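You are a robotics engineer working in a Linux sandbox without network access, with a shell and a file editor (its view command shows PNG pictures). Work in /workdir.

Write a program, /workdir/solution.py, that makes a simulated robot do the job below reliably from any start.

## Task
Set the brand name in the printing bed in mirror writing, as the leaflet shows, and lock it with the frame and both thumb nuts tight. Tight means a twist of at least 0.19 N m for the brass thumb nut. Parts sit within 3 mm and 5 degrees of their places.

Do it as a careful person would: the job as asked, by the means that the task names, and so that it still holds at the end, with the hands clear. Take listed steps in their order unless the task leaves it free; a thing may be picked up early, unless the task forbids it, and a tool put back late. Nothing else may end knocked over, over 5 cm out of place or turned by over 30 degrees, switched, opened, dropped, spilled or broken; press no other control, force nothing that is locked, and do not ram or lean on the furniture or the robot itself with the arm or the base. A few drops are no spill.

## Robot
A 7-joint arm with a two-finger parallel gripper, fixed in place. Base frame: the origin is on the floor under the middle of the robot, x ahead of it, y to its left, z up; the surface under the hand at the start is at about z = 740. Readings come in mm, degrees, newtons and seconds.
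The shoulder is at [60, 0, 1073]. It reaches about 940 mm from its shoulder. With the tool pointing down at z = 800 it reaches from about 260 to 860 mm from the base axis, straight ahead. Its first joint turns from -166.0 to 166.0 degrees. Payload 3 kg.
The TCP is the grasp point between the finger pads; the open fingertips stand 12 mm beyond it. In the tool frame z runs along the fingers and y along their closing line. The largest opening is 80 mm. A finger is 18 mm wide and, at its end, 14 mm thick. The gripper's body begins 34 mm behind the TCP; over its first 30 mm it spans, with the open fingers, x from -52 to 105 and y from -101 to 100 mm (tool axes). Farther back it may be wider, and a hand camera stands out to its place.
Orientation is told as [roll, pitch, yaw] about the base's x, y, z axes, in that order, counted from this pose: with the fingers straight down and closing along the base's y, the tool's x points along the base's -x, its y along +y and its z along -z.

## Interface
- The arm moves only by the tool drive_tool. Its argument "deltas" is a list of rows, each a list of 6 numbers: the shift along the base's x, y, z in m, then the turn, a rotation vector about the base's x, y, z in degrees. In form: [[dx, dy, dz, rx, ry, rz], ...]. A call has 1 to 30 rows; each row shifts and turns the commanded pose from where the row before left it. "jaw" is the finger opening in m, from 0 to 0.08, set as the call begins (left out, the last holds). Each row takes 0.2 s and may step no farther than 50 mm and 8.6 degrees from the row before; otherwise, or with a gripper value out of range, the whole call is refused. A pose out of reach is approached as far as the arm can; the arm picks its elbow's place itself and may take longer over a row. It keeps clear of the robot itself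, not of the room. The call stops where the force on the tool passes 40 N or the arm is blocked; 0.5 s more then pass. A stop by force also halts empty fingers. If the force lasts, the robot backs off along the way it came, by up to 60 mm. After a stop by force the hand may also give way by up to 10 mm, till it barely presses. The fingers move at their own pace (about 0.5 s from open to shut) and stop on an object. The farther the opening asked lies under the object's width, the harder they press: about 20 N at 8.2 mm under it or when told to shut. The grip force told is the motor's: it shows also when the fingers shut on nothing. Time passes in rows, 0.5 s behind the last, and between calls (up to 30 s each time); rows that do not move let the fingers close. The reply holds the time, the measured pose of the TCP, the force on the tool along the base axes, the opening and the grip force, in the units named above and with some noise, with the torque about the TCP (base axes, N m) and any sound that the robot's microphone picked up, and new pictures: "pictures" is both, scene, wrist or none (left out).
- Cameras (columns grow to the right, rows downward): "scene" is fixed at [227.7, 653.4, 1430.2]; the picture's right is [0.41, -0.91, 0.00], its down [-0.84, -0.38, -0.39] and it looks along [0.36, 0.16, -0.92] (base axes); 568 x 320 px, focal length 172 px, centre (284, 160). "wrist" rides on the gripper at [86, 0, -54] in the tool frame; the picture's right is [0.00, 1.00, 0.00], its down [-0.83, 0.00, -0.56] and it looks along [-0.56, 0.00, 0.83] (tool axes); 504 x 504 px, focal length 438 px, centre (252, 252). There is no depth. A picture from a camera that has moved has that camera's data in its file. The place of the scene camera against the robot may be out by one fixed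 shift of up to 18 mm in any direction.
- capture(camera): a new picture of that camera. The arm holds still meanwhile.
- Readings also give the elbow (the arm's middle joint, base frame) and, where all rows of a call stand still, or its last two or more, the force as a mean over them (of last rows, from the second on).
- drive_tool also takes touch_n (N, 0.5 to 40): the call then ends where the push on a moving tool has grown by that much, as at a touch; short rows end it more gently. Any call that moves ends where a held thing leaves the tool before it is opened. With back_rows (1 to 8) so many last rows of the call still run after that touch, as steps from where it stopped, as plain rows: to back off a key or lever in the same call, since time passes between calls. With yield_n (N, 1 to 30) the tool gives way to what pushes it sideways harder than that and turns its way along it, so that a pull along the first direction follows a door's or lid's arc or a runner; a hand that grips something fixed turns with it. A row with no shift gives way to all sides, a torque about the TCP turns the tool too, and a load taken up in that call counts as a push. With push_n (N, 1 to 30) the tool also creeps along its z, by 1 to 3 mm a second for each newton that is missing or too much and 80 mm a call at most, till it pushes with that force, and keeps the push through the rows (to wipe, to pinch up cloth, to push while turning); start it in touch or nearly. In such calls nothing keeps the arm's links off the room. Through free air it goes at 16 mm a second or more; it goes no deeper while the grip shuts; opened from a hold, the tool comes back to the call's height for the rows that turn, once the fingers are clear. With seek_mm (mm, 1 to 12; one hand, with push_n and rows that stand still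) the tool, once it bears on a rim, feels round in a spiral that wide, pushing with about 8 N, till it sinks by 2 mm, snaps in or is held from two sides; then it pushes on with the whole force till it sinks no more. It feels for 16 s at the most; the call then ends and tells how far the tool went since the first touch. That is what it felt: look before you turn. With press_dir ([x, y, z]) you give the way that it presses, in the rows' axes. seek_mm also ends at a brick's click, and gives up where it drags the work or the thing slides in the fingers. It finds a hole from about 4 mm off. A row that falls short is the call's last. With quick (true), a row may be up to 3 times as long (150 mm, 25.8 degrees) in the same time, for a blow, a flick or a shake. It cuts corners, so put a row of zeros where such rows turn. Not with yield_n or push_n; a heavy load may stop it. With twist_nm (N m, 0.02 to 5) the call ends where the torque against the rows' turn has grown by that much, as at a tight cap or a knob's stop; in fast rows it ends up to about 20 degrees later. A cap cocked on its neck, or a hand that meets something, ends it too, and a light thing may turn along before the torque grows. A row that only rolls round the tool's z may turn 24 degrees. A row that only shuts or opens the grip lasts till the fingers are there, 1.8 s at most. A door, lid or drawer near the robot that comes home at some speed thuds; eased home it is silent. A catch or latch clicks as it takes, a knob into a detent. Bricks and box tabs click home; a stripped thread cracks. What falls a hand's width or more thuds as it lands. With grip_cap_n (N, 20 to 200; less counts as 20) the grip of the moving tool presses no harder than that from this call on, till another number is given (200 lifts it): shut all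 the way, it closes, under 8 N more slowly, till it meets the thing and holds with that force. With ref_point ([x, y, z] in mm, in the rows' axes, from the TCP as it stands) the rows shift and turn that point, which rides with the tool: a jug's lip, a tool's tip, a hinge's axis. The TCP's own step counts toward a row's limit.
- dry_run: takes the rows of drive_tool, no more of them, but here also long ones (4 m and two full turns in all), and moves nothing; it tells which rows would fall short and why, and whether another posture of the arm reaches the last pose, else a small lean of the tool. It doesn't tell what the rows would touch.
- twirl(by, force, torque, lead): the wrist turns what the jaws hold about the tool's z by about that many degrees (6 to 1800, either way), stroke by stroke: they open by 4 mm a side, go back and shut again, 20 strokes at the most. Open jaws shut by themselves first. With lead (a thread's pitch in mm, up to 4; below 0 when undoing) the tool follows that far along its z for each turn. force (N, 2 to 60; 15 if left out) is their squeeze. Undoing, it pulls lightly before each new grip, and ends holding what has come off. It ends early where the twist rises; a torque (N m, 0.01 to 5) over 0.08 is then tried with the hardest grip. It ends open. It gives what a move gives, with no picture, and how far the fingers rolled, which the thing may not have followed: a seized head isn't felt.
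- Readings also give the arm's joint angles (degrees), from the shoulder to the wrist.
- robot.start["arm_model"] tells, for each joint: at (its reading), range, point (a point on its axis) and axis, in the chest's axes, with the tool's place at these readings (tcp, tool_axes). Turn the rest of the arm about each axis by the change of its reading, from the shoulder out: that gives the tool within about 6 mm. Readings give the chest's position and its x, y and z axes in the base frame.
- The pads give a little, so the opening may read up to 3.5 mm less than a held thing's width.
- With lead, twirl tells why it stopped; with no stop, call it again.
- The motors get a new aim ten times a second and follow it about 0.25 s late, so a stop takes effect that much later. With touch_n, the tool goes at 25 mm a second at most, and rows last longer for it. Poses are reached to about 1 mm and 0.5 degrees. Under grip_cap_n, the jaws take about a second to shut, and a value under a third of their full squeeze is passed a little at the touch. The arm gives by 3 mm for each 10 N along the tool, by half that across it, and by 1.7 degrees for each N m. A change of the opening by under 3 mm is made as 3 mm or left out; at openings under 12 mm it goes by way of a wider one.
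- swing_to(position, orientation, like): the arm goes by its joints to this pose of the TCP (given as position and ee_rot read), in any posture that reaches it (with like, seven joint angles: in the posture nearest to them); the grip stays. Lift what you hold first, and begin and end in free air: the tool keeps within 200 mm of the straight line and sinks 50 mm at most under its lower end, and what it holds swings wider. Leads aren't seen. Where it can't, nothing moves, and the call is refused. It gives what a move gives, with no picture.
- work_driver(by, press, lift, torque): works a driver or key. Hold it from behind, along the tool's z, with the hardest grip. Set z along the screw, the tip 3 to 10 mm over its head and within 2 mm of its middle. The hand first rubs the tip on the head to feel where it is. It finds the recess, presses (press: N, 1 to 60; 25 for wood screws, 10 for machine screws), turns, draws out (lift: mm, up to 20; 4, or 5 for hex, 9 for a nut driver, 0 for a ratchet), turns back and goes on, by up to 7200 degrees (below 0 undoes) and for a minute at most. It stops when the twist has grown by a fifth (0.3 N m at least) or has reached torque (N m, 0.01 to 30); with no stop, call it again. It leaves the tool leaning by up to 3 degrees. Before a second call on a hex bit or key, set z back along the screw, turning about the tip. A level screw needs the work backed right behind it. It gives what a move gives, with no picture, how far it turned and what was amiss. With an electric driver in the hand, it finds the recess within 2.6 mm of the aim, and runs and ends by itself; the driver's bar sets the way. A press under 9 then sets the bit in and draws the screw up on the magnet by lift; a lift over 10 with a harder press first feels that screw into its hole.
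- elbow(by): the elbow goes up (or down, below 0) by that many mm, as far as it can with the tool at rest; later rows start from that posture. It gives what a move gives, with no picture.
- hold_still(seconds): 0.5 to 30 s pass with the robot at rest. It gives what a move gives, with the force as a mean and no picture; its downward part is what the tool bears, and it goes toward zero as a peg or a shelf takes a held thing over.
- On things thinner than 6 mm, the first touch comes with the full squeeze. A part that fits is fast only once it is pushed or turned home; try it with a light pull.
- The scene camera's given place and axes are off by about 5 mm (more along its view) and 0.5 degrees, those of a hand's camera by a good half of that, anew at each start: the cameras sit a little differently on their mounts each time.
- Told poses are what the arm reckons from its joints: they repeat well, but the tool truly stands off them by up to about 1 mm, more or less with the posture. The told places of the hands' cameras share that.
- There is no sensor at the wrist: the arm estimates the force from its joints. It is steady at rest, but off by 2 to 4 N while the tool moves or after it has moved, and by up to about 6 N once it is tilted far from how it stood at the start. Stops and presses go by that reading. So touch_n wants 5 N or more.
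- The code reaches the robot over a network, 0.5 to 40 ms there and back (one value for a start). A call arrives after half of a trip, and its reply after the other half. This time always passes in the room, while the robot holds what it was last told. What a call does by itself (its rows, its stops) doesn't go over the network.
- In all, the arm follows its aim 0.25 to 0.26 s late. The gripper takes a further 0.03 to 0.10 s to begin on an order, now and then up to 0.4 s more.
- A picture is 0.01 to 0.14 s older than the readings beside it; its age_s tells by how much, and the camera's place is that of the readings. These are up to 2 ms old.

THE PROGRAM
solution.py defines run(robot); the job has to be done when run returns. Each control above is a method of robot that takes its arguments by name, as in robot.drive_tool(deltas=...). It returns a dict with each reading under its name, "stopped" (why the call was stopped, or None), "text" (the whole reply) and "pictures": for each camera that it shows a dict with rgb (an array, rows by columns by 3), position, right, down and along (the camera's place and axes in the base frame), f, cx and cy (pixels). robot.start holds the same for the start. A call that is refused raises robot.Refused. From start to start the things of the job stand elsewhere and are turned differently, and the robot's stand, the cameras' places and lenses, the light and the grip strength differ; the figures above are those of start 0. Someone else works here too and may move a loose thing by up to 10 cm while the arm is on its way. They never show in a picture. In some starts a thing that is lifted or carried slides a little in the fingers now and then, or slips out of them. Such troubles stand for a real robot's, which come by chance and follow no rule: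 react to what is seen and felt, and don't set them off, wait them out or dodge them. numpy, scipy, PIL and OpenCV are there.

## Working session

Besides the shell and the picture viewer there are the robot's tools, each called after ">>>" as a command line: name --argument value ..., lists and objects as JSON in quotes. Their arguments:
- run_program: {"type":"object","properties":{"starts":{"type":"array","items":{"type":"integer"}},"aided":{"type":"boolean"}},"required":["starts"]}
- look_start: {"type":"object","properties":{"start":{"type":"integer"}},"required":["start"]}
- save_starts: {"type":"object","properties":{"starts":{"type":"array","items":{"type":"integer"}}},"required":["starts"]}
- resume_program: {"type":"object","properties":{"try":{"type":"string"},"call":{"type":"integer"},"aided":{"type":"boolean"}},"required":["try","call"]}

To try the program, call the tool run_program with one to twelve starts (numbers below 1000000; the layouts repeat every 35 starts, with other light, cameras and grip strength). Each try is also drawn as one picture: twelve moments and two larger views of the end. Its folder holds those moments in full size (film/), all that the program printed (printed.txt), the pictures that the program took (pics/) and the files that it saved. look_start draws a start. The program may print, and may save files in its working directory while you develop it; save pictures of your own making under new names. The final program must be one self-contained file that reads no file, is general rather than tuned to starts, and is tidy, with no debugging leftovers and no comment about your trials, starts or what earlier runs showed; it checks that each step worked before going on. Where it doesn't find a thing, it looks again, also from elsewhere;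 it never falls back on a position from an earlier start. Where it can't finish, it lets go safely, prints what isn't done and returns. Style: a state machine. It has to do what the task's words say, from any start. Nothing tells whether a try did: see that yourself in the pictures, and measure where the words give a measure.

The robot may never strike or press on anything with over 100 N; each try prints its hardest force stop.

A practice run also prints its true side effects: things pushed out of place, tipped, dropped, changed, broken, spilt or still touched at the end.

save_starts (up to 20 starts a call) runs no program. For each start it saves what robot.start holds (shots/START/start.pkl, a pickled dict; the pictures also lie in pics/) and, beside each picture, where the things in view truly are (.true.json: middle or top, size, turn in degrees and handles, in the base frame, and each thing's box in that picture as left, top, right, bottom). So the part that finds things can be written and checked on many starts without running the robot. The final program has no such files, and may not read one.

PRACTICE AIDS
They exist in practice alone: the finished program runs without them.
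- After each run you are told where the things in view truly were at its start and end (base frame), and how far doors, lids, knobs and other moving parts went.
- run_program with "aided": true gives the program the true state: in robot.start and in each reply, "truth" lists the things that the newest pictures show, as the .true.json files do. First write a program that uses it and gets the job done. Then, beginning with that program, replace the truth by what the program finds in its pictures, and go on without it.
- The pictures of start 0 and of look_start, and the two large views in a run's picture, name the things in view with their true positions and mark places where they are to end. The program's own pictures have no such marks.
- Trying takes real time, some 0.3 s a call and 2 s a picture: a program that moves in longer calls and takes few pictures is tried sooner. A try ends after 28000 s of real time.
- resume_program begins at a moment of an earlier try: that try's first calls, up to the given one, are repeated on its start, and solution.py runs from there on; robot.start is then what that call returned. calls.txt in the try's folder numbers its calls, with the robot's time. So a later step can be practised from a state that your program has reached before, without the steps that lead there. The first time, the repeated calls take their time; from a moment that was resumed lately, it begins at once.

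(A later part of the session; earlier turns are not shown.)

```bash
cd /workdir; cut -c1-230 runs/035_start111/say.txt | head -150
```

```text
[0] FIND_BED  t=0
[3] FIND_LEAFLET  t=5
[4] CALIBRATE  t=8
[10]     stop: touch [607.9, 142.9, 774.3] [0.8, 1.5, 1.9] 0.0 
[14]     table 740.3 mount (-0.4 0.2 -4.0 | 0.3 -0.1 -0.1) leaflet True
[14] SURVEY  t=34
[17]     swing_to [731.5, 106.2, 1064.6] [  -7.   16.   18.  105.  -20.   43. -142.] [   8.   15.    3.  106.  -14.   42. -145.] 
[25]     swing_to [523.3, 107.0, 1064.0] [ 31.   0. -18. 116.   0.  83.   0.] [ 31.   0. -18. 116.   0.  83.   0.] 
[27]     swing_to [523.1, -48.3, 1064.3] [ 20.  -2. -26. 118.  -0.  83.   0.] [ 20.  -2. -26. 118.  -0.  83.   0.] 
[27]     loose ['T', 'M', 'C', 'A', 'O', 'L', 'I', 'R', 'first nut', 'second nut', 'frame']
[27] LOCATE M t=66
[28]     at (-241.6 -29.5 -0.1 | 0.0 0.0 105.2) grasp (0.0 0.0 27.0 | 0.0 0.0 180.0) (36.0, 48.0, 0, True) cost 2 TRUE ([-241.0, -29.0, 15.7], 105, 0)
[28] PICK M t=74
[33]     stop: stopped in row 5: the held thing left the tool; the commanded pose is now the measured one [577.6, 490.3, 817.2] [1.9, 0.0, 0.3] 0.0 
[33]   !! Setback the part 'M' wasn't lifted
[33] RECOVER M t=88
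[36] SEARCH M t=92
[39]     swing_to [622.0, 504.9, 999.7] [  25.   38.   24.   79.  -22.   58. -144.] [  41.   36.    2.   79.   -6.   55. -152.] 
[42]     swing_to [534.9, 511.5, 1000.5] [ 65.  35. -28.  82.  26.  72.  59.] [45. 32. -0. 82. 10. 69. 67.] 
[42]     at (-245.3 -39.5 -0.1 | 0.0 0.0 81.2) TRUE ([-245.0, -39.0, 15.7], 81, 0)
[42] INSPECT M t=116
[43] LOCATE M t=120
[44]     at (-245.3 -39.3 -0.1 | 0.0 0.0 81.5) grasp (0.0 0.0 27.0 | 0.0 0.0 180.0) (36.0, 48.0, 0, True) cost 1 TRUE ([-244.9, -38.8, 15.7], 81, 0)
[44] PICK M t=123
[49]     held (0.4 -0.2 -26.5 | -0.0 0.3 -179.9) change (0.4 -0.2 0.0 | 0.0 -0.4 0.1) m0.62 s1.00
[49]     width 35.4 force 26.3 [0.8, -1.5, 2.9]
[49] SET M t=137
[50]     held (0.3 -0.1 -26.4 | -0.0 0.3 -180.0) change (-0.1 0.0 0.1 | -0.0 -0.1 -0.0) m0.59 s1.00
[50]     bed change (1.2 0.7 -0.0 | 0.0 0.0 -0.1) m0.73 s0.31
[54]     stop: touch [607.9, 173.4, 788.2] [-0.3, -0.4, 3.4] 35.4 
[54]     jiggle
[56]     stop: touch [608.3, 174.0, 787.7] [1.2, 1.9, 3.5] 35.4 
[56]     jiggle
[58]     stop: touch [608.1, 173.8, 787.5] [1.0, 0.0, 3.3] 35.4 
[58]     jiggle
[60]     stop: touch [608.3, 173.3, 787.3] [1.0, -0.3, 4.6] 35.4 
[60]   !! Setback the part 'M' didn't go into its seat
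[60] RECOVER M t=161
[62]     stop: stopped in row 3: the held thing left the tool; the commanded pose is now the measured one [607.9, 173.9, 829.1] [0.7, 0.1, 0.2] 0.0 
[62] SHIFT M t=165
[65]     stop: touch [506.4, 180.3, 752.3] [1.2, -0.5, 2.6] 0.0 
[65]   !! Setback the part 'M' wasn't put down
[65] RECOVER M t=174
[68] SEARCH M t=181
[72]     silhouette 4 like 0.95 tilt 88
[72]     at (64.7 0.3 26.7 | 0.7 -87.9 -2.6) grasp (13.5 -0.0 31.3 | 0.0 -52.5 180.0) (36.0, 48.0, 0, False) cost 48 TRUE ([49.0, 1.5, 26.7], 173, 90)
[72] PICK M t=201
[77]     width 35.2 force 26.4 [1.3, 0.7, -0.9]
[77] SHIFT M t=217
[79]     stop: touch [754.1, 108.6, 777.5] [-0.1, 0.3, 2.8] 35.2 
[82]     to (133.4 142.6 0.0 | 0.0 -0.0 20.0) TRUE ([129.9, 142.5, 15.7], 22, 0)
[82] INSPECT M t=230
[84]     swing_to [543.4, 250.5, 993.4] [  7.   7.  20. 121.  -0.  57.  27.] [ 24.   7.   3. 121.   2.  57.  26.] 
[84] LOCATE M t=236
[85]     at (130.5 142.2 -0.0 | 0.0 0.0 22.2) grasp (0.0 0.0 27.0 | 0.0 0.0 180.0) (36.0, 48.0, 0, True) cost 1 TRUE ([130.0, 142.0, 15.7], 22, 0)
[85] PICK M t=239
[90]     held (0.1 -0.3 -26.9 | 0.3 0.1 -179.5) change (-0.7 -0.1 -0.0 | -0.3 -0.5 0.5) m0.56 s1.00
[90]     width 35.4 force 25.6 [0.2, 0.5, 0.0]
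[90] SET M t=252
[91]     held (-0.1 -0.2 -26.8 | 0.3 0.1 -179.4) change (-0.2 0.0 0.2 | 0.0 -0.0 0.1) m0.55 s1.00
[91]     bed change (1.2 0.1 -0.0 | 0.0 0.0 0.0) m0.73 s0.32
[95]     stop: touch [608.2, 173.4, 788.8] [1.2, 1.2, 1.3] 35.4 
[95]     jiggle
[97]     stop: touch [608.3, 173.9, 788.4] [2.2, 0.4, 2.1] 35.4 
[97]     jiggle
[99]     stop: touch [608.2, 173.0, 788.4] [1.1, -0.1, 1.2] 35.4 
[99]     jiggle
[101]     stop: touch [608.4, 173.7, 788.3] [0.8, 0.1, 2.4] 35.4 
[101]   !! Setback the part 'M' didn't go into its seat
[101] RECOVER M t=275
[103] SHIFT M t=278
[105]     stop: touch [506.5, 180.9, 767.2] [-0.2, 1.4, 1.5] 35.4 
[108]     to (69.5 -101.1 0.0 | 0.0 0.0 0.0) TRUE ([70.9, -102.0, 15.7], 0, 0)
[108] INSPECT M t=290
[109] LOCATE M t=294
[110]     at (70.7 -101.3 -0.1 | 0.0 0.0 -0.4) grasp (0.0 0.0 17.0 | 0.0 0.0 90.0) (30.0, 42.0, 0, False) cost 20 TRUE ([71.3, -101.7, 15.8], 0, 0)
[110] PICK M t=296
[115]     width 29.8 force 25.5 [0.8, 0.3, 1.0]
[115] SHIFT M t=307
[117]     stop: touch [546.5, 41.3, 756.5] [0.2, 1.4, 2.4] 29.8 
[120]     to (209.9 -60.8 0.0 | 0.0 0.0 80.0) TRUE ([209.3, -61.8, 15.8], 80, 0)
[120] INSPECT M t=320
[122]     swing_to [544.6, 250.8, 993.5] [  7.   7.  20. 121.  -0.  57.  27.] [ 24.   7.   2. 121.   2.  57.  25.] 
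[122] LOCATE M t=326
[123]     at (209.2 -60.8 0.0 | 0.0 0.0 79.6) grasp (0.0 0.0 27.0 | 0.0 0.0 180.0) (36.0, 48.0, 0, True) cost 2 TRUE ([209.0, -61.6, 15.8], 80, 0)
[123] PICK M t=328
[128]     held (0.5 -0.2 -26.7 | -0.1 0.3 179.8) change (0.4 -0.2 -0.1 | 0.1 -0.6 -0.2) m0.54 s1.00
[128]     width 35.4 force 26.1 [0.1, 0.3, 1.5]
[128] SET M t=344
[129]     held (0.4 -0.1 -26.6 | -0.2 0.3 -179.9) change (-0.1 0.1 0.1 | 0.1 -0.0 0.2) m0.57 s1.00
[129]     bed change (1.0 0.5 0.0 | 0.0 0.0 0.0) m0.74 s0.31
[139]     stop: touch [608.1, 173.8, 788.3] [1.0, -0.5, 4.0] 35.4 
[139]     jiggle
[141]     stop: touch [607.8, 173.3, 788.0] [0.6, 0.7, 3.4] 35.4 
[141]     jiggle
[143]     stop: touch [607.7, 173.5, 788.0] [-0.2, -0.3, 3.6] 35.4 
[143]     jiggle
[145]     stop: touch [608.4, 173.4, 787.7] [1.3, 0.5, 2.8] 35.4 
[145]   !! Setback the part 'M' didn't go into its seat
[145] RECOVER M t=372
[147] SHIFT M t=375
[148]     stop: stopped in row 5: the held thing left the tool; the commanded pose is now the measured one [550.7, 176.8, 827.5] [1.3, -0.5, 1.7] 0.0 
[148]   !! Setback the arm was stopped on its way
[148] RECOVER M t=378
[151] SEARCH M t=381
[155]     silhouette 4 like 1.14 tilt 1
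[155]     at (89.2 -16.2 22.2 | -0.7 0.5 7.8) grasp (0.0 0.0 27.0 | 0.0 0.0 180.0) (36.0, 48.0, 0, True) cost 2 TRUE ([89.0, -15.6, 37.8], 8, 0)
[155] PICK M t=400
[160]     width 35.4 force 25.9 [0.0, 0.0, -0.9]
[160] SHIFT M t=418
[162]     stop: touch [507.1, 180.4, 766.4] [-0.3, -0.4, 1.6] 35.4 
[165]     to (69.6 -100.7 0.0 | 0.0 0.0 20.0) TRUE ([70.0, -100.6, 15.8], 20, 0)
[165] INSPECT M t=429
[166] LOCATE M t=434
[167]     at (70.0 -100.3 0.0 | 0.0 0.0 20.1) grasp (0.0 0.0 17.0 | 0.0 0.0 90.0) (30.0, 42.0, 0, False) cost 20 TRUE ([70.0, -100.7, 15.8], 20, 0)
[167] PICK M t=436
[172]     width 29.8 force 25.7 [0.8, -0.1, 0.3]
[172] SHIFT M t=447
[174]     stop: touch [547.4, 40.7, 757.4] [-1.1, -1.7, 4.1] 29.8 
[177]     to (209.6 -60.9 0.0 | 0.0 0.0 80.0) TRUE ([210.0, -60.8, 15.8], 80, 0)
[177] INSPECT M t=459
[178] LOCATE M t=462
[179]     at (210.0 -60.1 0.1 | 0.0 0.0 80.0) grasp (0.0 0.0 27.0 | 0.0 0.0 180.0) (36.0, 48.0, 0, True) cost 2 TRUE ([209.8, -60.9, 15.9], 80, 0)
[179] PICK M t=465
[184]     held (1.0 -0.2 -26.8 | -0.2 0.4 179.9) change (0.3 -0.2 0.1 | 0.2 -0.5 -0.1) m0.57 s1.00
[184]     width 35.4 force 26.3 [1.5, 0.1, 1.4]
[184] SET M t=481
[185]     held (1.0 -0.1 -26.8 | -0.2 0.5 -179.9) change (-0.1 0.1 0.1 | 0.0 -0.1 0.2) m0.57 s1.00
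[185]     bed change (1.2 0.4 -0.0 | 0.0 0.0 -0.0) m0.69 s0.33
[188]     stop: touch [608.0, 172.8, 788.7] [0.6, -0.9, 3.3] 35.4 
[188]     jiggle
[190]     stop: touch [608.4, 173.2, 788.3] [1.2, 0.4, 0.7] 35.4 
[190]     jiggle
[192]     stop: touch [608.3, 173.8, 787.8] [-0.2, 0.0, 0.8] 35.4 
[192]     jiggle
[194]     stop: touch [608.4, 172.9, 787.4] [-1.6, 0.3, 3.1] 35.4 
[194]   !! Setback the part 'M' didn't go into its seat
[194] RECOVER M t=504
[196] SET M t=507
[197]     held (-0.4 -0.0 -26.2 | -0.3 -3.1 180.0) change (0.3 -0.0 0.6 | 0.1 3.6 -0.1) m0.52 s1.00
[197]     bed change (1.2 0.4 0.0 | 0.0 0.0 0.0) m0.72 s0.31
[206]     stop: touch [608.0, 172.2, 788.1] [0.4, 0.3, 2.1] 35.4 
[206]     jiggle
[208]     stop: touch [608.9, 172.5, 788.2] [0.7, 1.4, 2.0] 35.4 
[208]     jiggle
[210]     stop: touch [607.5, 172.8, 787.5] [1.2, 1.0, 3.9] 35.4 
[210]     jiggle
[212]     stop: touch [608.2, 172.6, 787.4] [2.2, 0.9, 2.2] 35.4 
[212]   !! Setback the part 'M' didn't go into its seat
[212] RECOVER M t=532
```

```bash
cd /workdir && grep -E '!!|NO|jiggle|SEARCH|silh|stop: [^t]|FIND_BED.*t=[1-9]' runs/035*/say.txt | grep -v start111 | cut -c6-200; cat pv.py lg.py
```

```text
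035_start105/say.txt:[136]   !! Setback the part 'O' isn't where it was
035_start105/say.txt:[139] SEARCH O t=328
035_start105/say.txt:[157]     jiggle
035_start105/say.txt:[194]     jiggle
035_start108/say.txt:[33]   !! Setback the part 'M' met something over its seat
035_start108/say.txt:[84]     stop: stopped in row 22: the held thing left the tool; the commanded pose is now the measured one [319.6, 539.5, 827.0] [-0.2, -0.4, 0.4] 0.0 
035_start108/say.txt:[84]   !! Setback the arm was stopped on its way
035_start108/say.txt:[89]     seated 2 A NO (1.0 -0.2 0.0 | 0.0 0.0 0.2) m0.02
035_start108/say.txt:[90]     seated 3 A NO (-1.4 0.4 -0.9 | 0.0 0.0 -0.2) m0.02
035_start108/say.txt:[91]     seated 4 A NO (-1.4 0.4 -0.9 | 0.0 0.0 -0.2) m0.01
035_start108/say.txt:[91] SEARCH A t=232
035_start108/say.txt:[95]     silhouette 4 like 1.02 tilt 16
035_start108/say.txt:[130]     stop: stopped in row 6: the held thing left the tool; the commanded pose is now the measured one [463.8, 333.3, 830.1] [1.4, 0.3, -1.3] 0.0 
035_start108/say.txt:[130]   !! Setback the part 'R' wasn't lifted
035_start108/say.txt:[133] SEARCH R t=338
035_start108/say.txt:[213]   !! Setback the part 'O' isn't where it was
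035_start108/say.txt:[216] SEARCH O t=541
035_start108/say.txt:[275] SEARCH frame t=695
035_start114/say.txt:[56]     jiggle
035_start114/say.txt:[58]     jiggle
035_start114/say.txt:[60]     jiggle
035_start114/say.txt:[62]   !! Setback the part 'M' didn't go into its seat
035_start114/say.txt:[77]     stop: stopped in row 6: the held thing left the tool; the commanded pose is now the measured one [232.5, 454.1, 829.0] [1.9, -0.4, -1.0] 0.0 
035_start114/say.txt:[77]   !! Setback the part 'M' wasn't lifted
035_start114/say.txt:[80] SEARCH M t=186
035_start114/say.txt:[136]     jiggle
035_start114/say.txt:[227] SEARCH frame t=542
035_start117/say.txt:[201] SEARCH frame t=511
035_start120/say.txt:[34]     stop: stopped in row 5: the held thing left the tool; the commanded pose is now the measured one [76.2, 655.8, 817.3] [0.1, 0.6, 0.4] 0.0 
035_start120/say.txt:[34]   !! Setback the part 'M' wasn't lifted
035_start120/say.txt:[37] SEARCH M t=92
035_start120/say.txt:[50]   !! Setback the part 'M' wasn't gripped
035_start120/say.txt:[53] SEARCH M t=140
035_start120/say.txt:[195]     stop: stopped in row 10: the held thing left the tool; the commanded pose is now the measured one [582.9, 353.0, 829.2] [-1.4, 0.0, -1.1] 0.0 
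035_start120/say.txt:[195]   !! Setback the arm was stopped on its way
035_start120/say.txt:[198] SEARCH O t=482
035_start120/say.txt:[202]     silhouette 4 like 0.92 tilt 91
035_start120/say.txt:[239]     jiggle
035_start120/say.txt:[246] SEARCH frame t=615
035_start123/say.txt:[35]   !! Setback the part 'M' wasn't gripped
035_start123/say.txt:[38] SEARCH M t=100
035_start123/say.txt:[232] SEARCH frame t=536
035_start126/say.txt:[182] SEARCH frame t=437
035_start129/say.txt:[217]     jiggle
035_start129/say.txt:[242] SEARCH frame t=555
035_start132/say.txt:[195] SEARCH frame t=444
035_start132/say.txt:[217]     stop: stopped in row 11: the held thing left the tool; the commanded pose is now the measured one [707.2, 201.4, 825.7] [-0.2, 1.2, -0.1] 0.0 
035_start132/say.txt:[217]   !! Setback the arm was stopped on its way
035_start132/say.txt:[222]     seated 2 frame NO (-78.9 0.4 -10.5 | 0.0 0.0 0.0) m0.77
035_start132/say.txt:[223]     seated 3 frame NO (0.2 0.1 -22.5 | 0.0 0.0 -0.1) m0.76
035_start132/say.txt:[224]     seated 4 frame NO (0.6 0.1 -22.5 | 0.0 0.0 0.1) m0.86
035_start132/say.txt:[224] SEARCH frame t=519
035_start132/say.txt:[284]     jiggle
035_start135/say.txt:[182] SEARCH frame t=412
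035_start138/say.txt:[209] SEARCH frame t=477
# pv.py RUN:call[,call..] ... : plain wrist pictures
from ov import *
ims=[]
for a in sys.argv[1:]:
    run,calls=a.split(':'); log,cam,bed=opened(run)
    for i in map(int,calls.split(',')):
        im=log[i][2]['pictures']['wrist']['rgb'][::-1,::-1].copy(); cv2.putText(im,f'{run[-7:]}:{i}',(5,20),0,.7,(255,0,0),2); ims.append(im)
grid(ims,3)
import pickle,sys,numpy as np
from main import *
run=sys.argv[1]; log=pickle.load(open(f'runs/{run}/log.pkl','rb'))
try: table,bed,leaf,mount=pickle.load(open(f'runs/{run}/cal.pkl','rb'))
except Exception: bed=None
if bed is None: bed=np.eye(4)
def p(M): return '('+' '.join('%.1f'%v for v in M[:3,3])+' | '+' '.join('%.1f'%v for v in Rotation.from_matrix(M[:3,:3]).as_euler('xyz',degrees=True))+')'
for a in sys.argv[2:]:
    lo,hi=(map(int,a.split('-')) if '-' in a else (int(a),int(a)))
    for i in range(lo,hi+1):
        n,kw,r=log[i]; D=np.array(kw.get('deltas',[[0]*6])); s=D.sum(0)
        print(i,f"t{r['t']:.1f}",len(D),'d',(bed[:3,:3].T@s[:3]*1000).round(1),s[3:].round(1),{k:v for k,v in kw.items() if k!='deltas'},p(inv(bed)@hand_pose(r)),'F',(bed[:3,:3].T@r['force']).round(1),'M',(bed[:3,:3].T@r['moment']).round(2),'w',r['grip_width'],'STOP' if r['stopped'] else '',[round(x) for x in r['joint angles']] if "J" in __import__("os").environ else '')
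        ex=[l for l in r['text'].split('\n') if ':' not in l[:45] or l.split(':')[0] not in r]
        if ex: print('     ',str(ex)[:400])
```

```bash
cd /workdir; wc -l src/*; ls runs | tail -20
```

```text
  320 src/p1_shapes.py
  214 src/p2_vision.py
  321 src/p3_find.py
  173 src/p4_arm.py
  427 src/p5_scene.py
  534 src/p6_job.py
 1989 total
032_start123
032_start126
032_start129
032_start132
032_start135
032_start138
033_start69
034_start35
035_start105
035_start108
035_start111
035_start114
035_start117
035_start120
035_start123
035_start126
035_start129
035_start132
035_start135
035_start138
```

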